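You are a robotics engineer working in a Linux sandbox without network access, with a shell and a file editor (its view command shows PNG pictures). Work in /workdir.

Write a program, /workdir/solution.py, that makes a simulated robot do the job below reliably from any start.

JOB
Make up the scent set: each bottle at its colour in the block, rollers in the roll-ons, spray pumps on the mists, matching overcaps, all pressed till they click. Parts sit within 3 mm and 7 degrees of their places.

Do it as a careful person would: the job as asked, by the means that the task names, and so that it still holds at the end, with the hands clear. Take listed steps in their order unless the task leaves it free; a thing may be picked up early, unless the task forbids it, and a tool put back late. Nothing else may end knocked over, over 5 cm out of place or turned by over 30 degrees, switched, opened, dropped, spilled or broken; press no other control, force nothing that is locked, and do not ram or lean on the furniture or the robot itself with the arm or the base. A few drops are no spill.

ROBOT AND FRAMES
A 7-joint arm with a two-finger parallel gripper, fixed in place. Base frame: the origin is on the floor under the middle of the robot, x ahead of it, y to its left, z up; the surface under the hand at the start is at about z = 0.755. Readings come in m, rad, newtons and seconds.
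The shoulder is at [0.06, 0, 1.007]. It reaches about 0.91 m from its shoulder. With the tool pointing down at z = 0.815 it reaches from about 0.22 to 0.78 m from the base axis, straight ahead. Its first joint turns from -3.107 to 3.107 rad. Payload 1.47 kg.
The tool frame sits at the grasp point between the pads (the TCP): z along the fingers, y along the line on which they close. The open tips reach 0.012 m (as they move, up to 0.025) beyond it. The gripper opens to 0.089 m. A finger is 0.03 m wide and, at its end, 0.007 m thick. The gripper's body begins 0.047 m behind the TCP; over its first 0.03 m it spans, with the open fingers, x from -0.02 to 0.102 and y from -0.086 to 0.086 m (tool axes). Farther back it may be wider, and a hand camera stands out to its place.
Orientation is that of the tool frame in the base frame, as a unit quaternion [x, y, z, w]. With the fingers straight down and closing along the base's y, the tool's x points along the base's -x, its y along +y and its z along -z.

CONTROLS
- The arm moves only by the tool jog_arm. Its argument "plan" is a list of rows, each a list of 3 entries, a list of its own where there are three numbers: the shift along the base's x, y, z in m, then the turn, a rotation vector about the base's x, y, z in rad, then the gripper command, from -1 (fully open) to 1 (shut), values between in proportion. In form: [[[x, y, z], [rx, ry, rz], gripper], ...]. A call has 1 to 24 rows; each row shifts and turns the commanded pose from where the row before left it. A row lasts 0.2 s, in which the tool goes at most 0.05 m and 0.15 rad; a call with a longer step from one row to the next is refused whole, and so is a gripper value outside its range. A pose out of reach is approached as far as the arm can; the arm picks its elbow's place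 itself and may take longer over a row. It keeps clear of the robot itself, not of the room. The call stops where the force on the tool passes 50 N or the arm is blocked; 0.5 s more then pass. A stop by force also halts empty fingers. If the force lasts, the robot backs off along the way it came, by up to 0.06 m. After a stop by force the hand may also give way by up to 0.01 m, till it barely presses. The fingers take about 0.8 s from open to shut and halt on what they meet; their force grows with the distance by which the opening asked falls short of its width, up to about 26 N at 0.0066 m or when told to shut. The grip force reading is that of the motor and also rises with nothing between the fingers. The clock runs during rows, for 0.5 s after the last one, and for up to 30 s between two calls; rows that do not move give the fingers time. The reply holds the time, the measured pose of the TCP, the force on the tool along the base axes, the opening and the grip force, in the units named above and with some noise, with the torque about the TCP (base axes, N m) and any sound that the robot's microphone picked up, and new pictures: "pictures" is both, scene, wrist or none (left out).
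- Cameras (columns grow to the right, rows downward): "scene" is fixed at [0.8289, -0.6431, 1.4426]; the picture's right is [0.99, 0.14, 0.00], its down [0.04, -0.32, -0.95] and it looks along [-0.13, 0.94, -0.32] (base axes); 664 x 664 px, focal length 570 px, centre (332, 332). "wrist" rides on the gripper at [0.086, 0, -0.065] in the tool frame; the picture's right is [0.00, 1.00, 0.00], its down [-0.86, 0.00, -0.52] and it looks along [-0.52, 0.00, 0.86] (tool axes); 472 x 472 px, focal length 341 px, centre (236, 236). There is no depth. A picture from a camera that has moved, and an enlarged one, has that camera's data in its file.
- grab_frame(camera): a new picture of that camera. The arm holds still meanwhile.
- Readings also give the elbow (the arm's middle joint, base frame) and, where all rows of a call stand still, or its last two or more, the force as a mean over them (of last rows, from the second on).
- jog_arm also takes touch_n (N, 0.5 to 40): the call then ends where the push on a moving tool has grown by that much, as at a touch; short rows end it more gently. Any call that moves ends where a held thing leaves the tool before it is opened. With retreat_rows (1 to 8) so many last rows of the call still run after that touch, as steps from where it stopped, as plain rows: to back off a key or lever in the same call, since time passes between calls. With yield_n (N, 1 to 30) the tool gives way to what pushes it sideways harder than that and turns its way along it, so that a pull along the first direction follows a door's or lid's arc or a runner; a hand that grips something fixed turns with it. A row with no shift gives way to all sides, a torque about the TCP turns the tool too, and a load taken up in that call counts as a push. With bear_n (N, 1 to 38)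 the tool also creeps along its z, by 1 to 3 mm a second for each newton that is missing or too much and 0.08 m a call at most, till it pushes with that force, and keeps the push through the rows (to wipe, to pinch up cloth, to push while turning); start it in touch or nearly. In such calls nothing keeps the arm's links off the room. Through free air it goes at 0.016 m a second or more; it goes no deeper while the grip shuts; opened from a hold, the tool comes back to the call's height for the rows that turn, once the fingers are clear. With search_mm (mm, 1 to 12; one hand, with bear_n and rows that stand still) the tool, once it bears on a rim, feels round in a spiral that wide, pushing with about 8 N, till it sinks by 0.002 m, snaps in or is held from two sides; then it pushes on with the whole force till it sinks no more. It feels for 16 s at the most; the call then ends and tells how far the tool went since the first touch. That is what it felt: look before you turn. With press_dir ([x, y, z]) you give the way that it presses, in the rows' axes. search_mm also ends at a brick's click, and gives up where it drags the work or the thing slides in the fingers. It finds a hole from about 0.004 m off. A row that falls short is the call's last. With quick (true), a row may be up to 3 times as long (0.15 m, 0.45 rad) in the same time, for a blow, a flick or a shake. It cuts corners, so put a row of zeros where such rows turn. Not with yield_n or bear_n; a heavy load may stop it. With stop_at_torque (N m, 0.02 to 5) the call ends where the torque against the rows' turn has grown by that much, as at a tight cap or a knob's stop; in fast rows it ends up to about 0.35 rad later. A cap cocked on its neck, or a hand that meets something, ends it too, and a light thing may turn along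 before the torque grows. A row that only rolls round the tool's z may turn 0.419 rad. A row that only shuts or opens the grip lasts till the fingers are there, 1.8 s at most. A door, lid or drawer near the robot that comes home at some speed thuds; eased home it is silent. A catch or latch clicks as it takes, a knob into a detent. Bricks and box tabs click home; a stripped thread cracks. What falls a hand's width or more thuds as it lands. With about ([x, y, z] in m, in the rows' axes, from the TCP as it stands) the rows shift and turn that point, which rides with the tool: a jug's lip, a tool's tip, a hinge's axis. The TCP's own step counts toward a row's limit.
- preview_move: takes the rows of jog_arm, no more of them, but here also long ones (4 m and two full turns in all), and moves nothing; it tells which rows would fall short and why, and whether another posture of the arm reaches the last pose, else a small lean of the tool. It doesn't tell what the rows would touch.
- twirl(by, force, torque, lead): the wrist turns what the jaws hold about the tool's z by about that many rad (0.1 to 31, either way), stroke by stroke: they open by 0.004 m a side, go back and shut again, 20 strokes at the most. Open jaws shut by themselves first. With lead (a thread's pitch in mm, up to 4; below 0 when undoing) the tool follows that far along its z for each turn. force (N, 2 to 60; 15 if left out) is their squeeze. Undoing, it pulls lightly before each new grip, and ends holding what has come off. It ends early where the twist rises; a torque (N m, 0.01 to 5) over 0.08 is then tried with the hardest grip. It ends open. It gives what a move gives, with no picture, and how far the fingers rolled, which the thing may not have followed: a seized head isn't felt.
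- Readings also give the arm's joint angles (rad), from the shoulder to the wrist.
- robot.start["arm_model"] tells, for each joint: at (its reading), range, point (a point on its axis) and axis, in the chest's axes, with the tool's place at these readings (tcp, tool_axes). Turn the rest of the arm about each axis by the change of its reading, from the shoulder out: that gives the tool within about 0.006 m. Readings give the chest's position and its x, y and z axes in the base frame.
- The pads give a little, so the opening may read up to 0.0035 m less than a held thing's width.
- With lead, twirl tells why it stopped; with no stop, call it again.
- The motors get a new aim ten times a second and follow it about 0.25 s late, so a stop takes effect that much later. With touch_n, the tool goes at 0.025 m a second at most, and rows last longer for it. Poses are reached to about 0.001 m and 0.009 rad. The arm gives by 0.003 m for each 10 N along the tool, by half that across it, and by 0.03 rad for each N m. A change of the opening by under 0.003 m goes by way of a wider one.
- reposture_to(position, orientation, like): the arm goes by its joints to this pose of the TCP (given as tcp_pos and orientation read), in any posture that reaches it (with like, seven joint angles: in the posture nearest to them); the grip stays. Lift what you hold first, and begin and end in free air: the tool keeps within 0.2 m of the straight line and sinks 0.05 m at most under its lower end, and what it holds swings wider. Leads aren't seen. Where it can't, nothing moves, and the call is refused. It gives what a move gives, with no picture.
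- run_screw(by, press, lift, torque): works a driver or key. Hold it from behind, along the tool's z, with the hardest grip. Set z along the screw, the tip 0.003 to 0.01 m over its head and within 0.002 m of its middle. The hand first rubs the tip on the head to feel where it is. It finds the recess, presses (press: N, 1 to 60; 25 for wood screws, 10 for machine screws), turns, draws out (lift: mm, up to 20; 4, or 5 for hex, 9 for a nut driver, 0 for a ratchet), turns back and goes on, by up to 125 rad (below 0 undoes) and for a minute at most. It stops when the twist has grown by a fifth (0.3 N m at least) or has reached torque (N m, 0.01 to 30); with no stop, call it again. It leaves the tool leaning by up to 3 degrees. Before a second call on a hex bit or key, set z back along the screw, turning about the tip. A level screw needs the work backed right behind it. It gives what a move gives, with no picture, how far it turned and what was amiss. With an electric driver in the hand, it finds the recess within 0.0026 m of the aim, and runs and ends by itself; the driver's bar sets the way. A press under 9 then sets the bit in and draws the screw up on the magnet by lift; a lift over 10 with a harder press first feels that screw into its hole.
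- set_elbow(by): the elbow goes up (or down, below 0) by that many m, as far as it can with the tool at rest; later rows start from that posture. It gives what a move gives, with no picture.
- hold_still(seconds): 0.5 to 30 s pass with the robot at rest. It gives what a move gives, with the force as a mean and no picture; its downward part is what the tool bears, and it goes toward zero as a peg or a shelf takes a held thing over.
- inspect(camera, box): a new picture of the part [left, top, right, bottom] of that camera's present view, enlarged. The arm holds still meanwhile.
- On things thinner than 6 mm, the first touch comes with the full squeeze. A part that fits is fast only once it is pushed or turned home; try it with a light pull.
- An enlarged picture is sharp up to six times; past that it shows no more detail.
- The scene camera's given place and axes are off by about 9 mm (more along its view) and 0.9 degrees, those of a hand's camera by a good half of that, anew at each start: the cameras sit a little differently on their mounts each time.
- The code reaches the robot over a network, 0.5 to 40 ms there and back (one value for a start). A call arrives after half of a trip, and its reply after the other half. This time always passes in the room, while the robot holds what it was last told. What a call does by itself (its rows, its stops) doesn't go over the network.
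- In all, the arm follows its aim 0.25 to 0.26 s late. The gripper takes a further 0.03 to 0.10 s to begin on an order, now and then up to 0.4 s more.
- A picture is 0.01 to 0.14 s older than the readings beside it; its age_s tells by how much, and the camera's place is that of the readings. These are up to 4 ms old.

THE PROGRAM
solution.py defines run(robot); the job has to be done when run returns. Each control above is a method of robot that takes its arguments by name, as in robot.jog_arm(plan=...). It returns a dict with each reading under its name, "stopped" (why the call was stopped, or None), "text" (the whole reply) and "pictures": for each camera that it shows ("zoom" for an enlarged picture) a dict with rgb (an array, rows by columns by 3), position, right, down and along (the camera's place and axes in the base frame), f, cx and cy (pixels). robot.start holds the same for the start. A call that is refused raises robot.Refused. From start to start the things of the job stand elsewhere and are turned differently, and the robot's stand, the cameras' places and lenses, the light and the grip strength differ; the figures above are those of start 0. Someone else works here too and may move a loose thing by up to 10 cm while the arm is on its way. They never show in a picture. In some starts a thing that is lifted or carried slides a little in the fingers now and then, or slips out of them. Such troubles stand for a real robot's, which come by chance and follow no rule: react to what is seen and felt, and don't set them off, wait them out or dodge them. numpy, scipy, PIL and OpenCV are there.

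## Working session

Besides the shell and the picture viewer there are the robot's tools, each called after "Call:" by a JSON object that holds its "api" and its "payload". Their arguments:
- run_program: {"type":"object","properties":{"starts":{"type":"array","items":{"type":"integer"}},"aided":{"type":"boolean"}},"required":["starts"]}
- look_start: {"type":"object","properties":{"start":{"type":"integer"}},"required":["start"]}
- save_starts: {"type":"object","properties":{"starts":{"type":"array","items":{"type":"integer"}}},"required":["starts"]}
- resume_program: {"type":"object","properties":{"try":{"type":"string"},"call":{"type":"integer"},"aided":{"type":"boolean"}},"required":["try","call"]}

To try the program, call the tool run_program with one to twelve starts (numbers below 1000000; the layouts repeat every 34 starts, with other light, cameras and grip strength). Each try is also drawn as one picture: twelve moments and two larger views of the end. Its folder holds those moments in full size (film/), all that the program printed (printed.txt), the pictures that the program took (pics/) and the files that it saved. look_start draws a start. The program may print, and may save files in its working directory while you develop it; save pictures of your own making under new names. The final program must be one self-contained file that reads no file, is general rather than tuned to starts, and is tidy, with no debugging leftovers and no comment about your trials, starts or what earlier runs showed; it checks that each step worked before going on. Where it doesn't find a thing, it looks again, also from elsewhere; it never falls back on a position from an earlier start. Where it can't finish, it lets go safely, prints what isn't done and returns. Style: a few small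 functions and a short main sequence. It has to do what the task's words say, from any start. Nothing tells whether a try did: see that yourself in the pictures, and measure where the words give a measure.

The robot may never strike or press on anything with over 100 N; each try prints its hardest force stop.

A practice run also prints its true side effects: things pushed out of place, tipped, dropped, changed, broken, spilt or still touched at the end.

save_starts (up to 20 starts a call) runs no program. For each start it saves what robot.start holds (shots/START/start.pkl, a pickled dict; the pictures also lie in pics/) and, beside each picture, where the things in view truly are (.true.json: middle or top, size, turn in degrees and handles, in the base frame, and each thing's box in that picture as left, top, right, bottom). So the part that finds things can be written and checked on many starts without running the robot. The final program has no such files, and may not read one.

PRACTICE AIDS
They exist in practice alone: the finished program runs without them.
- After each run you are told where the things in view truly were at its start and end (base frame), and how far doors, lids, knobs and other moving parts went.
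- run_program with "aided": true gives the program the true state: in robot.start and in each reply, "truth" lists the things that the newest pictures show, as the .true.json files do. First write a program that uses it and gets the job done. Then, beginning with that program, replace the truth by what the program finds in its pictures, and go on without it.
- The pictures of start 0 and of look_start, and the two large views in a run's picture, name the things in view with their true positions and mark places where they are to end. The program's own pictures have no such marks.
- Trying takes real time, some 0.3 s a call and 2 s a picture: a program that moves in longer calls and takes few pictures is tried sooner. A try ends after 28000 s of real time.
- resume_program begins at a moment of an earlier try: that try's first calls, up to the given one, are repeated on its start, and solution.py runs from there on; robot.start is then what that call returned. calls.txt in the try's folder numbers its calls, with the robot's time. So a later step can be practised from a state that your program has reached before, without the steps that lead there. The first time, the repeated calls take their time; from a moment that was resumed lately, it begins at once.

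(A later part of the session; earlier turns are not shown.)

View /tmp/m.png

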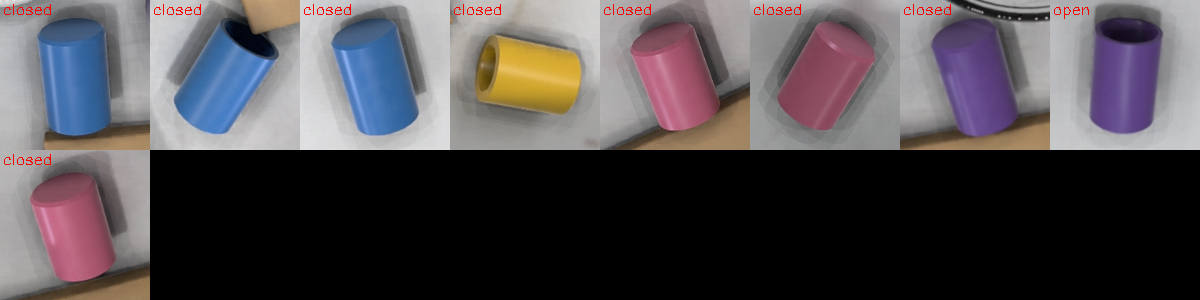

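```bash
cd /workdir/dev; wc -l sol.py; sed -n 1,420p sol.py
```

```text
1234 sol.py
"""Makes up the scent set: bottles into the block, then rollers, spray pumps and overcaps.

The wrist camera surveys the bench and is calibrated on the block's colour patches. Parts are
measured by fitting their turned outlines to close-ups from three sides; everything else on the
bench goes into a height map. Each grasp is chosen so that the hand is clear both at the part and
at its seat. A part that cannot be gripped that way is first laid down on a free spot.
"""
from collections import Counter
from dataclasses import dataclass, replace
from functools import cache
from itertools import product

import cv2
import numpy as np
from scipy.optimize import least_squares
from scipy.spatial.transform import Rotation

cv2.setNumThreads(1)
RNG = np.random.default_rng(0)
MM = 1e-3
X, Y, UP = np.eye(3)

# Hue in degrees, tolerance and least saturation of each colour after white balance.
COLOURS = {"pink": (340, 18, 0.33), "blue": (213, 18, 0.5), "yellow": (45, 8, 0.6),
           "purple": (263, 18, 0.33), "green": (135, 18, 0.3)}
WOOD, SHADED = (32, 14, 0.3), (0, 1, 2)

# The block: its top and the floor of its holes over the table, and offsets from the patches.
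BLOCK_TOP, HOLE_FLOOR, PITCH, HOLE_OFFSET = 27.5 * MM, 9 * MM, 50 * MM, 28.35 * MM
BLOCK_OUTLINE = np.array([[-130, -24], [130, -24], [130, 57], [-130, 57]]) * MM
BOARD_TOP = 9 * MM
LEVELS = np.array([0, BOARD_TOP, BLOCK_TOP])

# Maps of the bench: corner in the base frame, side and cell size.
MAP_CORNER, MAP_SIZE, CELL = np.array([-0.26, -0.3]), 1.26, 1.5 * MM

# The hand: pads in tool x and z, play beside a part, and heights over the table.
PAD_MIDDLE, PAD_TIPS = 5.5 * MM, np.array([[-15, 0, 25], [15, 0, 25]]) * MM
OPEN, PLAY = 0.089, 3.5 * MM
TRAVEL, HOVER = 0.155, 0.105
STILL, SPINS = np.zeros((2, 3)), np.radians(np.arange(0, 360, 15))

# Rings of the survey: distance from the shoulder, first and last bearing in degrees, pictures, pitch.
RINGS = (0.36, 0, 95, 6, 0.0), (0.5, 98, -6, 9, 0.0), (0.64, -8, 100, 10, 0.0), (0.78, 100, -8, 10, -0.09)

# Scores at which a fit counts as a part and as beyond doubt; tries for each part; seconds for the job.
SEATED_SCORE, LEAST_SCORE, SURE_SCORE, TRIES, TIME_LIMIT = 0.4, 0.6, 0.68, 7, 3600


class Setback(Exception):
    """A step did not work out and has to be tried afresh."""


class Refusal(Setback):
    """The robot would not make a move."""


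class Loss(Setback):
    """Something is no longer where it was, so that the bench has to be surveyed again."""


# ---------------------------------------------------------------- geometry

def unit(v):
    v = np.asarray(v, float)
    return v / np.maximum(np.linalg.norm(v, axis=-1, keepdims=True), 1e-12)


def heading(angle):
    return np.stack([np.cos(angle), np.sin(angle), 0 * angle], -1)


def frame(z, x):
    """Axes as columns, with the given z and an x as near to the given one as can be."""
    z = unit(z)
    y = unit(np.cross(z, x))
    return np.stack([np.cross(y, z), y, z], -1)


def turn(rotvec):
    return Rotation.from_rotvec(rotvec).as_matrix()


def apart(a, b):
    """Level distance between two points."""
    return np.linalg.norm(a[..., :2] - b[..., :2], axis=-1)


def ramp(value, zero, one):
    return np.clip((value - zero) / (one - zero), 0, 1)


def blur(image, sigma):
    return cv2.GaussianBlur(image, (0, 0), sigma)


def disc(radius):
    return cv2.getStructuringElement(cv2.MORPH_ELLIPSE, (2 * radius + 1,) * 2)


# ---------------------------------------------------------------- the parts

class Shape:
    """A turned part, given in mm by height over its foot and radius.

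    rims are circles that show as edges, bands are (from, to, weight) stretches in the part's own
    colour, seat is the foot's final height over the table and entry where it meets its host.
    """

    def __init__(self, name, outline, rims, bands, seat, entry):
        self.name, self.seat, self.entry = name, seat * MM, entry * MM
        self.heights, self.radii = np.array(outline, float).T * MM
        self.length = self.heights[-1]
        marks = np.array([*side_marks(outline), *rim_marks(rims), *self.band_marks(bands)], np.float32)
        self.points, self.tangents = marks[:, :3] * MM, marks[:, 3:6] * MM
        self.on_side, self.paint = marks[:, 6], marks[:, 7]
        self.visible = self.visibility()
        self.points[:, 0] -= self.length / 2

    def radius(self, height):
        return np.interp(height, self.heights, self.radii, left=0, right=0)

    def band_marks(self, bands):
        for low, high, weight in bands:
            for h, angle in product(np.linspace(low, high, 3), (-0.95, 0, 0.95)):
                r = self.radius(h * MM) / MM
                yield h, r * np.cos(angle), r * np.sin(angle), 0, 0, 0, 0, weight

    def visibility(self):
        """Which marks the part itself leaves in sight, for elevations in steps of 5 degrees."""
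        elevation, way = np.radians(np.arange(-90, 91, 5))[:, None, None], np.arange(1, 60) * MM
        height = self.points[:, :1] + way * np.sin(elevation)
        radius = np.hypot(self.points[:, 1:2] + way * np.cos(elevation), self.points[:, 2:])
        return ~(radius < self.radius(height) - 0.25 * MM).any(2)

    def depth(self, axis):
        """How far the lowest point is under the middle."""
        rise = axis[..., 2:]
        return np.max(self.radii * np.sqrt(abs(1 - rise ** 2)) - (self.heights - self.length / 2) * rise, -1)


def side_marks(outline):
    for (h0, r0), (h1, r1) in zip(outline, outline[1:]):
        count = int(np.ceil((h1 - h0) / 3.5)) if h1 - h0 > 2 else 0
        for step, side in product(range(count), (-1, 1)):
            dh, dr = (h1 - h0) / count, (r1 - r0) / count
            yield h0 + (step + 0.5) * dh, 0, side * (r0 + (step + 0.5) * dr), dh, 0, side * dr, 1, 0


def rim_marks(rims):
    for h, r in rims:
        step = np.pi / np.ceil(0.7 * r)
        for angle in np.arange(step / 2, 2 * np.pi, step):
            x, y = r * np.cos(angle), r * np.sin(angle)
            yield h, x, y, 0, -y * step, x * step, 0, 0


def overcap(height, bore):
    return Shape("overcap", [(0, 12.4), (height - 1, 12.4), (height, 11.5)],
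                 [(0, 12.4), (0, bore), (height - 0.7, 12.2)], [(2, height - 3, 1)], seat=57.5, entry=86)


BOTTLE = Shape("bottle", [(0, 10.5), (1.5, 12), (47.3, 12), (48, 11), (48, 7.2), (60, 7.2)],
               [(0.7, 11.4), (16.5, 12.1), (44.7, 12.1), (60, 7.1), (60, 4.9)],
               [(18, 43, 1), (3, 13, -0.5), (51, 59, -0.5)], seat=9, entry=27.5)
ROLLER = Shape("roller", [(0, 3.5), (1.8, 4.8), (7.3, 4.8), (7.3, 7.2), (16.8, 7.2), (19, 5.7), (19, 4.9),
                          (21.3, 3.7), (23, 0)],
               [(0.5, 4), (7.3, 7.2), (16.8, 7.2), (19, 5)], [(9, 16, 1.25), (20.3, 22, -0.4)], seat=61.7, entry=69)
PUMP = Shape("spray pump", [(0, 1), (2, 1.6), (35, 1.6), (40, 4.2), (46, 4.2), (46, 9.4), (58.2, 9.4), (60, 7.6),
                            (60, 6.5), (71, 6.5), (72, 5.5)],
             [(0, 1), (46, 9.4), (58.5, 9.3), (71.5, 6.2)], [(3, 33, 0.7), (62, 71.7, 1.3)], seat=15, entry=69)
ROLL_ON_CAP, MIST_CAP = overcap(33, 8.8), overcap(37, 10.6)


@dataclass(eq=False)
class Part:
    """A part's middle and its axis from foot to top, in the base frame or, when held, the tool's."""
    shape: Shape
    colour: str | None
    middle: np.ndarray
    axis: np.ndarray
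    score: float = 0.0

    def cloud(self):
        """Points that fill the part."""
        height = np.linspace(0, self.shape.length, round(self.shape.length / (2 * MM)))[:, None, None]
        ring = heading(np.arange(16) * np.pi / 8) @ frame(self.axis, [0.3, 0.5, 0.1]).T
        offsets = self.shape.radius(height) * np.r_[ring, 0.55 * ring, 0.1 * ring[::4]]
        return np.concatenate(self.middle + (height - self.shape.length / 2) * self.axis + offsets)

    def covers(self, point, margin):
        return apart(self.cloud(), point).min() < margin

    def moved(self, position, axes):
        return replace(self, middle=position + axes @ self.middle, axis=axes @ self.axis)

    def seen_from(self, position, axes):
        return self.moved(-axes.T @ position, axes.T)


# ---------------------------------------------------------------- pictures

@dataclass
class Lens:
    """The wrist camera's place in the tool frame, and how its true axes differ from the given ones."""
    eye: np.ndarray
    twist: np.ndarray
    white: np.ndarray
    fingers: np.ndarray = None


class View:
    def __init__(self, picture, tcp, tool_axes, lens):
        self.rgb, self.tcp, self.tool_axes, self.lens = picture["rgb"], tcp, tool_axes, lens
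        self.f, self.axes = picture["f"], frame(picture["along"], picture["right"])
        self.matrix = np.array([[self.f, 0, picture["cx"] - 0.5], [0, self.f, picture["cy"] - 0.5], [0, 0, 1]])

    @property
    def eye(self):
        return self.tcp + self.tool_axes @ self.lens.eye

    @property
    def projection(self):
        return self.matrix @ self.axes.T @ self.tool_axes @ self.lens.twist.T @ self.tool_axes.T

    def image(self):
        return (self.rgb / self.lens.white).astype(np.float32)

    def project(self, points):
        rays = (points - self.eye) @ self.projection.T
        return rays[..., :2] / np.maximum(rays[..., 2:], 1e-3)

    def on_level(self, pixels, level):
        rays = np.insert(np.asarray(pixels, float), 2, 1, axis=-1) @ np.linalg.inv(self.projection).T
        return self.eye + rays * (level - self.eye[2]) / rays[..., 2:]

    def resample(self, image, origin, right, down, size, outside=0):
        """The image as it falls on a plane, given by its first pixel and the steps to the next ones."""
        warp = self.projection @ np.stack([right, down, origin - self.eye], 1)
        return cv2.warpPerspective(image, warp, size, flags=cv2.INTER_LINEAR | cv2.WARP_INVERSE_MAP,
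                                   borderValue=(outside,) * 4)

    def background(self, points, margin=4):
        """The pixels that show neither the open fingers nor these points."""
        mask, pixels = np.zeros(self.rgb.shape[:2], np.uint8), self.project(points).round().astype(int)
        mask[tuple(pixels[((pixels >= 0) & (pixels < len(mask))).all(1)].T[::-1])] = 1
        return (cv2.dilate(mask, disc(margin)) == 0) & ~self.lens.fingers


def likeness(image, colour):
    """How well each pixel matches a colour, given by name or as in COLOURS; None stands for white."""
    hue, saturation, value = cv2.split(cv2.cvtColor(image, cv2.COLOR_RGB2HSV))
    if colour is None:
        return ramp(saturation, 0.22, 0.13) * ramp(value, 0.28, 0.42)
    own, tolerance, least = COLOURS.get(colour, colour)
    off = abs((hue - own + 180) % 360 - 180) / tolerance
    return ramp(off, 1.25, 0.75) * ramp(saturation, least - 0.05, least + 0.05) * ramp(value, 0.05, 0.1)


def gradients(image):
    return cv2.Sobel(image, -1, 1, 0, scale=1 / 8), cv2.Sobel(image, -1, 0, 1, scale=1 / 8)


def edge_field(image):
    """Edge directions as doubled angles, with faint and strong edges brought to a like strength."""
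    gx, gy = map(np.nan_to_num, gradients(blur(np.log(image + 0.1), 0.8)))
    doubled = cv2.merge([(gx * gx - gy * gy).sum(2), 2 * (gx * gy).sum(2)])
    strength = np.sqrt(np.hypot(doubled[..., 0], doubled[..., 1])) + 1e-6
    return doubled / (strength * (blur(strength, 3) + 0.5 * strength + 0.015))[..., None]


def sparkle(image, scale):
    """High where the brightness changes in all directions, low on plain surfaces and straight edges."""
    gx, gy = gradients(blur(np.log(image[..., 1] + 0.15), 0.7))
    xx, xy, yy = (blur(term, scale) for term in (gx * gx, gx * gy, gy * gy))
    return scale * np.sqrt(np.maximum((xx + yy) / 2 - np.hypot((xx - yy) / 2, xy), 0))


def white_blobs(image):
    return np.tanh(sparkle(image, 3) / 0.12) * blur(likeness(image, None), 2) ** 2


def paint(image, colour, pixel):
    """How well each pixel matches a part's own colour. Bright steel does not pass for white."""
    steel = 0 if colour else np.tanh((sparkle(image, 0.7 * MM / pixel) / 0.06) ** 2)
    return likeness(image, colour) * (1 - steel)


# ---------------------------------------------------------------- fitting parts to pictures

class Focus:
    """Views re-aimed at one spot, in which many poses of a shape can be scored at once."""

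    def __init__(self, views, spot, half, pixel, colour, softness, gap=np.inf):
        self.spot, self.size, self.gap, tiles, cameras = spot, 2 * int(half / pixel), gap, [], []
        for view in views:
            axes, distance = frame(spot - view.eye, view.tool_axes[:, 1]), np.linalg.norm(spot - view.eye)
            right, down = axes.T[:2] * pixel
            image = blur(view.image(), 0.4 * view.f * pixel / distance)
            image = view.resample(image, spot - (right + down) * self.size / 2, right, down, (self.size,) * 2, np.nan)
            tiles.append(blur(np.dstack([edge_field(image), paint(np.nan_to_num(image), colour, pixel)]), softness))
            cameras.append((view.eye - spot, axes * [distance / pixel, distance / pixel, 1]))
        self.tiles = np.concatenate(tiles)
        self.eyes, self.cameras = (np.array(column, np.float32) for column in zip(*cameras))

    def project(self, shape, middles, axes):
        """Pixels, tangents and visibility of the shape's marks, by view, pose and mark."""
        axes = axes.astype(np.float32)
        to_eye = self.eyes[:, None] - (middles - self.spot).astype(np.float32)
        along = np.sum(to_eye * axes, -1, keepdims=True)
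        across = to_eye - along * axes
        distance = np.linalg.norm(across, axis=-1, keepdims=True) + 1e-6
        basis = np.stack([np.broadcast_to(axes, across.shape), across / distance, np.cross(axes, across) / distance], 2)
        basis = (basis @ self.cameras[:, None]).swapaxes(2, 3)
        bulge = shape.on_side * shape.points[:, 2] ** 3 / 2 / np.maximum(distance, 0.03) ** 2
        rays = basis @ shape.points.T + basis[..., 2:] * bulge[:, :, None] - (to_eye @ self.cameras)[..., None]
        x, y = np.moveaxis(rays[:, :, :2] / rays[:, :, 2:], 2, 0) + self.size / 2
        elevation = (np.arctan2(along - shape.points[:, 0], distance) * 36 / np.pi + 18.5).astype(int)
        tx, ty = np.moveaxis(basis[:, :, :2] @ shape.tangents.T, 2, 0)
        visible = shape.visible & (abs(shape.points[:, 2]) < self.gap)
        return x, y, tx, ty, visible[elevation, np.arange(len(shape.points))]

    def score(self, shape, middles, axes):
        """The match of edges and colour for each pose. Of many views, the worst may be blocked and do not count."""
        x, y, tx, ty, seen = self.project(shape, middles, axes)
        y = y.clip(0, self.size - 1) + self.size * np.arange(len(y), dtype=np.float32)[:, None, None]
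        found = cv2.remap(self.tiles, np.concatenate(x), np.concatenate(y), cv2.INTER_LINEAR).reshape(*x.shape, 3)
        length = np.hypot(tx, ty)
        agreement = (found[..., 0] * (ty * ty - tx * tx) - found[..., 1] * 2 * tx * ty) / (length + 1e-6)
        edges = (agreement * seen).sum(2) / (length * seen).sum(2)
        painted = (found[..., 2] * seen) @ shape.paint / (seen @ np.sign(shape.paint).clip(0) + 1e-3)
        return np.sort(edges + 0.3 * painted, 0)[len(x) // 5 * 2:].mean(0)


def climb(score, middles, axes, spreads, lever, keep, brood=16):
    """Improves each of the best few poses by ever smaller random steps. Returns middles, axes and scores."""
    scores = np.concatenate([score(middles[n:n + 500], axes[n:n + 500]) for n in range(0, len(axes), 500)])
    best = np.argsort(-scores)[:keep]
    middles, axes, scores = middles[best], axes[best], scores[best]
    for spread in spreads:
        steps = RNG.normal(0, spread, (2, brood, *axes.shape)) * RNG.uniform(0.2, 1.3, (brood, len(axes), 1))
        new_middles, new_axes = middles + steps[0], unit(axes + steps[1] / lever)
        new_scores = score(new_middles.reshape(-1, 3), new_axes.reshape(-1, 3)).reshape(brood, -1)
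        best = np.r_[scores[None], new_scores].argmax(0), np.arange(len(axes))
        middles, axes, scores = (np.r_[old[None], new][best] for old, new in
                                 ((middles, new_middles), (axes, new_axes), (scores, new_scores)))
    order = np.argsort(-scores)
    return middles[order], axes[order], scores[order]


def resting_poses(shape, spot, table, lying):
    """Random ways for the shape to lie or lean over the spot, or else to stand on either end."""
    count = int(1e5 * shape.length) + 1000 if lying else 1000
    lean = RNG.normal(0, 0.3, count) * (RNG.random(count) < 0.4)
    tilt = (np.pi / 2 + lean if lying else RNG.choice([0, np.pi], count, p=[0.7, 0.3]))[:, None]
    axes = heading(RNG.uniform(0, 2 * np.pi, count)) * np.sin(tilt) + UP * np.cos(tilt)
    middles = spot + RNG.normal(0, 4 * MM, (count, 3)) + axes * RNG.uniform(-0.45, 0.3, (count, 1)) * shape.length
    middles[:, 2] = table + RNG.choice(LEVELS, count, p=[0.5, 0.42, 0.08]) + shape.depth(axes)
    return middles, axes


def fit_resting(views, spot, table, shape, colour):
    """The best lying and the best standing pose of a shape at the spot."""
    def on(place, half, pixel, softness):
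        focus = Focus(views, place, half, pixel, colour, softness)
        def score(middles, axes):
            gap = middles[:, 2] - shape.depth(axes) - table
            afloat = ramp(abs(gap[:, None] - LEVELS).min(1), 2.5 * MM, 7 * MM)
            on_tip = ramp(axes[:, 2], -0.4, -0.7) * (shape.radii[-1] == 0)
            return focus.score(shape, middles, axes) - 20 * np.maximum(0, -2 * MM - gap) - 0.05 * afloat - 0.1 * on_tip
        return score
    rough, lever = on(spot, 0.025 + 0.7 * shape.length, shape.radii.max() / 18, 1.8), shape.length / 3
    for lying, keep in ((True, 40), (False, 12)):
        poses = climb(rough, *resting_poses(shape, spot, table, lying), np.geomspace(2, 0.8, 5) * MM, lever, keep, 10)
        poses = climb(rough, np.r_[poses[0], poses[0]], np.r_[poses[1], -poses[1]], [0.7 * MM] * 3, lever, keep // 3)
        sharp = on(poses[0][0], 0.02 + shape.length / 2, 0.25 * MM, 1.0)
        poses = climb(sharp, *poses[:2], np.geomspace(0.8, 0.3, 5) * MM, lever, keep // 4)
        either_way = poses[0][[0, 1, 0]], poses[1][[0, 1, 0]] * [[1], [1], [-1]]
        middles, axes, scores = climb(sharp, *either_way, np.geomspace(0.4, 0.07, 9) * MM, lever, 3, 20)
        if axes[0, 2] > 0.98:
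            middles, axes, _ = climb(sharp, middles[:1], UP[None], np.geomspace(0.4, 0.07, 6) * MM, np.inf, 1, 20)
        yield Part(shape, colour, middles[0], axes[0], scores[0])


def fit_in_place(views, part):
    """The best score of a part within about a millimetre of where it should be."""
    focus = Focus(views, part.middle, 0.045, 0.3 * MM, part.colour, 1.2)
    def score(middles, axes):
        return focus.score(part.shape, middles, axes) - 0.03 * np.sum((middles - part.middle) ** 2, 1) / MM ** 2
    return climb(score, part.middle[None], part.axis[None], [0.5 * MM] * 4, np.inf, 1, 40)[2][0]


def fit_held(view, part, closing):
    """Where a part is between pads that close along the given direction: as given, unless it has clearly slid."""
    in_plane, lever = np.eye(3) - np.outer(closing, closing), part.shape.length / 3
    def on(pixel):
        focus = Focus([view], part.middle, 0.05, pixel, part.colour or SHADED, 1.5, 0.85 * part.shape.radii.max())
        def score(middles, axes):
            off = middles - part.middle
            astray = (off @ closing / MM) ** 2 + (axes @ closing / 0.03) ** 2
            slid = np.linalg.norm(off * [2, 2, 1], axis=1) / (10 * MM) + np.linalg.norm(axes - part.axis, axis=1) / 0.3
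            return focus.score(part.shape, middles, axes) - 0.03 * astray - 0.05 * slid
        return score
    spread = RNG.random((2500, 1))
    middles = part.middle + spread * RNG.normal(0, 8 * MM, (2500, 3)) @ in_plane
    axes = unit(part.axis + spread * RNG.normal(0, 0.2, (2500, 3)) @ in_plane)
    middles, axes, _ = climb(on(0.5 * MM), middles, axes, np.geomspace(1.2, 0.4, 5) * MM, lever, 20)
    sharp = on(0.2 * MM)
    middles, axes, scores = climb(sharp, middles, axes, np.geomspace(0.6, 0.07, 12) * MM, lever, 6, 24)
    unmoved = climb(sharp, part.middle[None], part.axis[None], [0.25 * MM] * 3, lever, 1, 40)[2]
    way = np.linalg.norm(middles[0] - part.middle) + np.linalg.norm(axes[0] - part.axis) * part.shape.length / 2
    if scores[0] < unmoved[0] + 0.09 or way < 6 * MM:
        return part
    return replace(part, middle=middles[0], axis=axes[0])


# ---------------------------------------------------------------- the block

@dataclass
class Block:
```

```bash
cd /workdir/dev; sed -n 420,830p sol.py
```

```text
class Block:
    """The block's frame: its origin is the middle patch, x runs along the patches, y to the holes."""
    origin: np.ndarray
    yaw: float
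    order: list

    def point(self, x, y):
        return self.origin + x * heading(self.yaw) + y * heading(self.yaw + np.pi / 2)

    def place(self, colour, y=0.0):
        return self.point(PITCH * (self.order.index(colour) - 2), y)

    def outline(self, margin=0.0):
        return np.array([self.point(*corner) for corner in BLOCK_OUTLINE + margin * np.sign(BLOCK_OUTLINE)])

    def cloud(self, front=-24, back=57, depth=BLOCK_TOP):
        """Points that fill the block, or its slice between two distances in mm from the patches."""
        x, y, z = np.mgrid[-130:131:4, front:back + 1:4, 0:depth / MM + 1:4.5].reshape(3, -1, 1) * MM
        return self.point(x, y) - z * UP

    def label(self, view, pixel=0.5 * MM):
        """The strip from 40 mm before the patches to 40 mm behind them, as seen from straight above."""
        steps = (pixel * heading(self.yaw + angle) for angle in (0, np.pi / 2))
        return view.resample(view.image()[..., 1].copy(), self.point(-0.125, -0.04), *steps, (500, 160), np.nan)


def patches(view, level):
    """The view, colour and middle pixel of each colour patch that is seen whole."""
    image = blur(view.image(), 0.7)
    for colour in COLOURS:
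        mask = (likeness(image, colour) > 0.4).astype(np.uint8)
        for contour in cv2.findContours(mask, cv2.RETR_EXTERNAL, cv2.CHAIN_APPROX_NONE)[0]:
            if len(contour) > 60 and 0 < contour.min() and contour.max() < len(mask) - 1:
                middle, sides, _ = cv2.minAreaRect((view.on_level(contour[:, 0], level)[:, :2] / MM).astype(np.float32))
                if 41 < max(sides) < 50 and 8 < min(sides) < 14:
                    yield view, colour, view.project(np.append(np.array(middle) * MM, level))


def guess_block(sightings, level):
    """A first pose of the block and the order of its colours, with the holes on the darker side."""
    places = {colour: [view.on_level(pixel, level) for view, seen, pixel in sightings if seen == colour]
              for colour in COLOURS}
    if not all(places.values()):
        raise Setback("the block was not found")
    places = {colour: np.median(points, 0) for colour, points in places.items()}
    middle = np.mean(list(places.values()), 0)
    along = np.linalg.svd(np.array(list(places.values())) - middle)[2][0]
    order = sorted(places, key=lambda colour: places[colour] @ along)
    block = Block(middle, np.arctan2(along[1], along[0]), order)
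    label = np.nanmedian([block.label(view) for view, _, _ in sightings], 0)
    if np.nanmedian(label[98:110]) > np.nanmedian(label[50:62]):
        return Block(middle, block.yaw + np.pi, order[::-1])
    return block


def fit_block(block, sightings, lens=None):
    """Fits the block to its patches; with a lens, also its height and the camera's mounting."""
    def misses(x):
        block.origin[:2], block.yaw = x[:2], x[2]
        if lens:
            block.origin[2], lens.eye, lens.twist = x[3], eye + x[4:7], turn(x[7:])
        return np.concatenate([view.project(block.place(colour)) - pixel for view, colour, pixel in sightings] + [30 * x[4:]])
    x, eye = np.r_[block.origin[:2], block.yaw, [block.origin[2]] + [0] * 6 if lens else []], lens and lens.eye
    x = least_squares(misses, x, loss="soft_l1", x_scale=MM).x
    x = least_squares(misses, x, loss="cauchy", f_scale=0.7, x_scale=MM).x
    return np.median(abs(misses(x)))


def read_mists(block, views):
    """The two colours with the shorter word under their patch: MIST rather than ROLL-ON."""
    words = np.nanmedian([block.label(view) for view in views], 0)[46:62].reshape(16, 5, 100)
    ink = 1 - np.nanmin(words, 0) / np.nanpercentile(words, 90, axis=(0, 2))[:, None]
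    ends = ink[:, 9:15].mean(1) + ink[:, -15:-9].mean(1)
    return tuple(block.order[index] for index in np.argsort(ends)[:2])


# ---------------------------------------------------------------- maps of the bench

def cells(points, cell=CELL):
    """Column and row of points in a map."""
    return ((points[..., :2] - MAP_CORNER) / cell).round().astype(int).clip(0, round(MAP_SIZE / cell) - 1)


def overlay(views, images, level, cell=CELL):
    """Sum, sum of squares and count of the images as they fall on a level. Zero pixels do not count."""
    sums = np.zeros((3, *[round(MAP_SIZE / cell)] * 2), np.float32)
    for view, image in zip(views, images):
        corners = cells(view.on_level(list(product((0, len(image)), repeat=2)), level), cell)
        low, high = corners.min(0), corners.max(0) + 1
        tile = view.resample(image, np.append(MAP_CORNER + low * cell, level), *np.eye(3)[:2] * cell, high - low)
        for total, term in zip(sums, (tile, tile * tile, tile != 0)):
            total[low[1]:high[1], low[0]:high[0]] += term
    return sums


def places(mask, levels, cell=CELL):
    """The points of a map's chosen cells, at one level or at a level for each cell."""
    return np.c_[MAP_CORNER + cell * np.argwhere(mask)[:, ::-1], np.broadcast_to(levels, mask.shape)[mask]]


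def average(views, measure, levels, known, cell=CELL):
    """For each level, a map of the views' mean of a measure, leaving out what the known points hide."""
    images = [(measure(blur(view.image(), 0.6)) + 1e-3) * view.background(known) for view in views]
    for level in levels:
        total, _, count = overlay(views, images, level, cell)
        yield total / (count + 0.3)


def likely_spots(views, table, colour, known):
    """Places where white parts or parts of a colour may be, the likeliest first."""
    cell, levels, found = 3 * MM, table + np.array([13, 22, 32, 43, 75]) * MM, []
    measure = white_blobs if colour is None else lambda image: likeness(image, colour)
    for level, votes in zip(levels, average(views, measure, levels, known, cell)):
        votes = blur(votes, 1.3) - 0.7 * blur(votes, 8)
        peaks = (votes == cv2.dilate(votes, disc(3))) & (votes > 0.06)
        found += zip(votes[peaks], places(peaks, level, cell))
    spots = []
    for _, spot in sorted(found, key=lambda item: -item[0])[:300]:
        if not spots or apart(spot, np.array(spots)).min() > 0.018:
            spots.append(spot)
    return spots


def height_map(views, table, known):
    """Heights over the table of all that is not known: where the views' fine details coincide.

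    Details that match at a low level are taken out before the high levels are tried.
    """
    details = []
    for view in views:
        grey = np.log(view.image() + 0.15).mean(2)
        details.append(np.tanh((blur(grey, 0.6) - blur(grey, 1.9)) / 0.05) * view.background(known))
    heights, best = 0.0, 0.05
    for height in np.r_[0:66:3, 66:126:4]:
        if height == 36:
            matched = places(best > 0.25, table + heights)
            details = [detail * view.background(matched, 1) for view, detail in zip(views, details)]
        total, squares, count = overlay(views, details, table + height * MM)
        shared = blur((total * total - squares) / np.maximum(count * (count - 1), 1), 1.3)
        match = shared / (blur(squares / np.maximum(count, 1), 1.3) + 0.05) - 0.7 / np.sqrt(count + 0.1)
        heights, best = np.where(match > best, height * MM, heights), np.maximum(best, match)
    heights = cv2.medianBlur(np.where(heights > BOARD_TOP + 4 * MM, heights, 0).astype(np.float32), 3)
    _, labels, sizes, _ = cv2.connectedComponentsWithStats((heights > 0).astype(np.uint8))
    heights[sizes[labels, cv2.CC_STAT_AREA] < 20] = 0
    wood, = average(views, lambda image: likeness(image, WOOD), [table + BOARD_TOP], known)
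    boards = cv2.morphologyEx((wood > 0.5).astype(np.float32), cv2.MORPH_CLOSE, disc(8))
    return np.maximum(heights, BOARD_TOP * boards)


def bare_table(views, table, known):
    """The cells in which the views show plain, bright table top."""
    def plainness(image):
        slope = np.hypot(*gradients(blur(image[..., 1], 1)))
        return likeness(image, None) * ramp(slope, 0.03, 0.01) * ramp(image[..., 1], 0.5, 0.85)
    plain, = average(views, plainness, [table], known)
    return cv2.morphologyEx((plain > 0.55).astype(np.uint8), cv2.MORPH_CLOSE, disc(2)) > 0


def raised(heights, table, block, parts):
    """A height map with the block and the parts put in."""
    tops = np.zeros_like(heights)
    for cloud in map(Part.cloud, parts):
        np.maximum.at(tops, tuple(cells(cloud).T[::-1]), cloud[:, 2] - table)
    solid = cv2.fillConvexPoly(np.zeros_like(heights), cells(block.outline(2 * MM)), BLOCK_TOP)
    return np.max([heights, solid, cv2.dilate(tops, disc(2))], 0)


class Obstacles:
    """The heights round a place, shrunk and grown by several margins, to judge how clear the hand is."""
    MARGINS, WEIGHTS = (-2, 0, 2, 4, 7), np.array([4, 2, 0.9, 0.4, 0.2])

    def __init__(self, heights, table, place):
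        self.low, high = cells(place - 0.25), cells(place + 0.25)
        near = heights[self.low[1]:high[1], self.low[0]:high[0]] + np.float32(table)
        self.layers = np.dstack([(cv2.erode if margin < 0 else cv2.dilate)(near, disc(abs(margin)))
                                 for margin in self.MARGINS])

    def cost(self, points):
        column, row = np.moveaxis((cells(points) - self.low).clip(0, np.array(self.layers.shape[1::-1]) - 1), -1, 0)
        overlap = (self.layers[row, column] - points[..., 2:]).max(-2)
        return ramp(overlap, -1.5 * MM, 0.5 * MM) @ self.WEIGHTS + 40 * overlap[..., 0].clip(0, None)


# ---------------------------------------------------------------- the arm

class Arm:
    """The arm's kinematics, for many poses at once."""

    def __init__(self, start):
        model, chest = start["arm_model"], np.array(start["chest position"])
        self.zero, self.limits = np.array(model["at"]), np.array(model["range"]) + [0.1, -0.1]
        self.pivots, self.hinges = np.array(model["point"]) + chest, unit(model["axis"])
        self.tcp, self.tool_axes = np.array(model["tcp"]) + chest, np.array(model["tool_axes"]).T
        self.shoulder = self.pivots[0]

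    def forward(self, joints):
        axes, shift, pivots, hinges = np.tile(np.eye(3), (len(joints), 1, 1)), 0, [], []
        for pivot, hinge, angles in zip(self.pivots, self.hinges, (joints - self.zero).T):
            pivots.append(axes @ pivot + shift)
            hinges.append(axes @ hinge)
            axes = axes @ turn(np.outer(angles, hinge))
            shift = pivots[-1] - axes @ pivot
        return axes @ self.tcp + shift, axes @ self.tool_axes, np.stack(pivots, 1), np.stack(hinges, 1)

    def solve(self, positions, axes):
        """Joint angles with the elbow up for each pose, and whether the pose is well within reach."""
        wrists = positions - 0.2 * axes[:, :, 2] - self.shoulder
        rest = np.tile([0, 0.4, 0, 1.4, 0, 0.9, 0], (len(positions), 1))
        rest[:, 0] = np.arctan2(wrists[:, 1], wrists[:, 0])
        joints = rest.copy()
        for step in range(40):
            tcp, reached, pivots, hinges = self.forward(joints)
            fingers = reached[:, :, 2]
            slopes = np.dstack([np.cross(hinges, tcp[:, None] - pivots), np.cross(hinges, fingers[:, None]) / 4])[:, :6]
            pull = (rest - joints)[:, :6] * [0, 0, 0.15, 0, 0.1, 0] * (step < 32)
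            miss = np.c_[positions - tcp, (axes[:, :, 2] - fingers) / 4] - np.einsum("nji,nj->ni", slopes, pull)
            damped = np.linalg.solve(slopes.swapaxes(1, 2) @ slopes + 2e-4 * np.eye(6), miss[..., None])
            change = pull + (slopes @ damped)[..., 0]
            change *= 0.35 / np.maximum(abs(change).max(1, keepdims=True), 0.35)
            joints[:, :6] = (joints[:, :6] + change).clip(*self.limits[:6].T)
        joints[:, 6] = np.arctan2(*(np.sum(axes[:, :, 0] * reached[:, :, index], 1) for index in (1, 0)))
        span = np.linalg.norm(pivots[:, 5] - self.shoulder, axis=1)
        within = (np.linalg.norm(miss, axis=1) < 2 * MM) & (abs(joints[:, 6]) < self.limits[6, 1] - 0.1)
        return joints, within & (0.24 < span) & (span < 0.642)

    def outward(self, point):
        return unit((point - self.shoulder) * [1, 1, 0])


@cache
def hand_points(opening):
    """Points on the outside of the fingers, the gripper's body and the camera, in the tool frame."""
    pad = [(x, 25) for x in range(-15, 16, 5)] + list(product((-15, 15), (19, 12, 4, -5, -14)))
    finger = [(x, y, z) for x, z in pad for y in (0, 7)] + list(product((-8, 0, 8), [13], (17, 5)))
    finger += [(side * x, y, z) for side in (-1, 1) for x, y, z in ((14, 18, -22), (6, 28, -28), (6, 39, -37), (6, 50, -46))]
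    fingers = [(x, side * (opening / MM / 2 + y), z) for x, y, z in finger for side in (-1, 1)]
    body = [(side * x, y, z) for side in (-1, 1) for x, z in ((22, -45), (38, -90), (44, -150)) for y in range(-52, 53, 13)]
    boxes = list(product((-57, 77, 110), (-22, 0, 22), (-64, -85, -105)))
    return np.array(fingers + body + boxes) * MM


def way_in(axes):
    """The direction nearest to straight up in which the pads slide past a part."""
    return unit(UP - axes[2, 1] * axes[:, 1])


def lifted(position, axes, level, held=None):
    """The position, raised till the hand and what it holds are wholly over a level."""
    points = hand_points(OPEN) if held is None else np.r_[hand_points(OPEN), held.cloud()]
    lift = level - position[..., 2] - (axes[..., 2, :] @ points.T).min(-1)
    return position + np.multiply.outer(np.maximum(lift, 0), UP)


class Hand:
    """Moves the tool and takes the wrist camera's pictures."""

    def __init__(self, robot):
        self.robot, self.state, self.arm = robot, robot.start, Arm(robot.start)
        self.opening, self.held, self.held_width, self.clicked = OPEN, None, 0.0, False
        picture = robot.start["pictures"]["wrist"]
        self.table, self.lens = 0.755, Lens(self.axes.T @ (picture["position"] - self.position), np.eye(3), np.ones(3))
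        self.camera = {**picture, "axes": self.axes.T @ frame(picture["along"], picture["right"])}

    @property
    def position(self):
        return np.array(self.state["tcp_pos"])

    @property
    def axes(self):
        return Rotation.from_quat(self.state["orientation"]).as_matrix()

    def call(self, control, **arguments):
        try:
            self.state = control(**arguments)
        except self.robot.Refused as refusal:
            raise Refusal(f"a move was refused: {refusal}")
        self.clicked |= "snap" in str(self.state.get("heard"))
        if self.held and self.state["gripper_width"] < max(self.held_width - 4 * MM, 0.6 * MM):
            self.held = None
            raise Loss("the part slipped out of the fingers")
        return self.state

    def jog(self, rows, **options):
        plan = [[list(map(float, shift)), list(map(float, rotvec)), 1 - 2 * self.opening / OPEN] for shift, rotvec in rows]
        return self.call(self.robot.jog_arm, plan=plan, **options)

    def move(self, position, axes=None, step=0.025, **options):
        """Goes in a straight line and returns how far the tool stays from the goal."""
        shift = position - self.position
        rotvec = np.zeros(3) if axes is None else Rotation.from_matrix(axes @ self.axes.T).as_rotvec()
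        count = int(max(np.linalg.norm(shift) / step, np.linalg.norm(rotvec) / 0.12)) + 1
        self.jog([(shift / count, rotvec / count)] * count, **options)
        return np.linalg.norm(position - self.position)

    def feel(self, position, axes=None):
        """Moves slowly and stops at a touch."""
        return self.move(position, axes, touch_n=3)

    def grip(self, opening):
        self.opening, self.held = min(opening, OPEN), None
        return self.jog([STILL])["gripper_width"]

    def press(self, force, **options):
        self.jog([STILL] * 7, bear_n=force, press_dir=[0, 0, -1], **options)

    def take(self, held):
        """Notes a part that the pads have just centred between them, and draws it out of its place."""
        axis = np.sign(held.axis) * Y if abs(held.axis[1]) > 0.5 else unit(held.axis * (X + UP))
        self.held, self.held_width = replace(held, middle=held.middle * (X + UP), axis=axis), self.state["gripper_width"]
        self.move(self.position + 0.025 * way_in(self.axes), step=0.008)

    def let_go(self, width):
        """Opens a little and slides off a part of that width."""
        self.grip(max(width, self.state["gripper_width"] - PLAY) + 2 * PLAY)
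        self.move(self.position + 0.025 * way_in(self.axes), step=0.008)
        self.clear()

    def clear(self):
        self.rise()
        if self.opening < OPEN and not self.held:
            self.grip(OPEN)

    def aloft(self, position, axes):
        """The nearest position in reach that is high enough to travel at, and the joint angles for it."""
        position = lifted(position, axes, self.table + TRAVEL, self.held)
        positions = position - np.outer(np.linspace(0, 0.24, 13), self.arm.outward(position))
        joints, within = self.arm.solve(positions, np.tile(axes, (len(positions), 1, 1)))
        return positions[within.argmax()], joints[within.argmax()]

    def rise(self):
        """Goes straight up clear of everything near, then on to the height for travel."""
        if lifted(self.position, self.axes, self.table + TRAVEL - 0.01, self.held)[2] > self.position[2]:
            hover, aloft = self.hover(self.position, self.axes), self.aloft(self.position, self.axes)[0]
            if apart(hover, aloft) > MM:
                self.move(hover)
            self.move(aloft)

    def hover(self, position, axes):
        return lifted(position + 0.01 * UP, axes, self.table + HOVER, self.held)

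    def travel(self, position, axes):
        self.rise()
        position, joints = self.aloft(position, axes)
        try:
            self.swing(position, axes, joints)
        except Refusal:
            halfway = (joints + self.state["joint angles"]) / 2
            via, via_axes = (rows[0] for rows in self.arm.forward(halfway[None])[:2])
            self.swing(lifted(via, via_axes, self.table + TRAVEL, self.held), via_axes, halfway)
            self.swing(position, axes, joints)

    def swing(self, position, axes, joints):
        self.call(self.robot.reposture_to, position=position.tolist(), like=joints.tolist(),
                  orientation=Rotation.from_matrix(axes).as_quat().tolist())
        if np.linalg.norm(self.position - position) > 0.01:
            raise Setback("the arm was stopped on its way")

    def go_over(self, position, axes):
        self.travel(position, axes)
        self.move(self.hover(position, axes), axes, step=0.015)

    def station(self, eye, bearing, pitch=0.0):
        """Takes a picture from a place, looking down and pitched towards the bearing."""
        along = bearing * np.sin(pitch) - UP * np.cos(pitch)
        axes = frame(along, np.cross(bearing, UP)) @ self.camera["axes"].T
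        self.travel(eye - axes @ self.lens.eye, axes)
        return View(self.robot.grab_frame(camera="wrist")["pictures"]["wrist"], self.position, self.axes, self.lens)

    def close_up(self, spot, half):
        """An enlarged picture of a spot, or of the part of the view that is nearest to it."""
        ray = self.camera["axes"].T @ (self.axes.T @ (spot - self.position) - self.lens.eye)
        size, scale = len(self.camera["rgb"]), self.camera["f"] / max(ray[2], 0.03)
        reach = min(scale * half, size / 2)
        pixel = (scale * ray[:2] + size / 2).clip(reach, size - reach)
        reply = self.robot.inspect(camera="wrist", box=np.r_[pixel - reach, pixel + reach].tolist())
        return View(reply["pictures"]["zoom"], self.position, self.axes, self.lens)

    def look_round(self, spot):
        """Close-ups of a spot from three sides, with the tool leaning as little as the reach allows."""
        leans, outward = np.linspace(0, 0.75, 6)[:, None], self.arm.outward(spot)
        for roll in np.array([1.6, 0, -1.6]) * np.copysign(1, self.state["joint angles"][6]):
            axes = frame(outward * np.sin(leans) - UP * np.cos(leans), outward) @ turn(roll * UP)
            positions = spot + 0.035 * axes[:, :, 0] - axes[:, :, 2] * (self.table + 0.18 - spot[2]) / np.cos(leans)
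            within = self.arm.solve(positions, axes)[1]
            choice = within.argmax() if within.any() else -1
            self.travel(positions[choice], axes[choice])
            yield self.close_up(spot, 0.07)

    def carried(self):
        """The held part in the base frame."""
        return self.held.moved(self.position, self.axes)

    def check_hold(self):
        """Looks whether a part that is held by its sides has slid, and takes its new place if so."""
        if abs(self.held.axis[1]) < 0.5:
            part = fit_held(self.close_up(self.carried().middle, 0.05), self.carried(), self.axes[:, 1])
            self.held = part.seen_from(self.position, self.axes)

    def sees(self, part, least):
        """Whether a part is in its place, by a look from where the hand is or else from three sides."""
        return (fit_in_place([self.close_up(part.middle, 0.05)], part) > least
                or fit_in_place(list(self.look_round(part.middle)), part) > least)


# ---------------------------------------------------------------- what is on the bench

class Bench:
    """The block, the loose parts, the jobs that are done and the heights of all else.

    A job is a shape and the colour of the place in the block at which it belongs.
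    """
```

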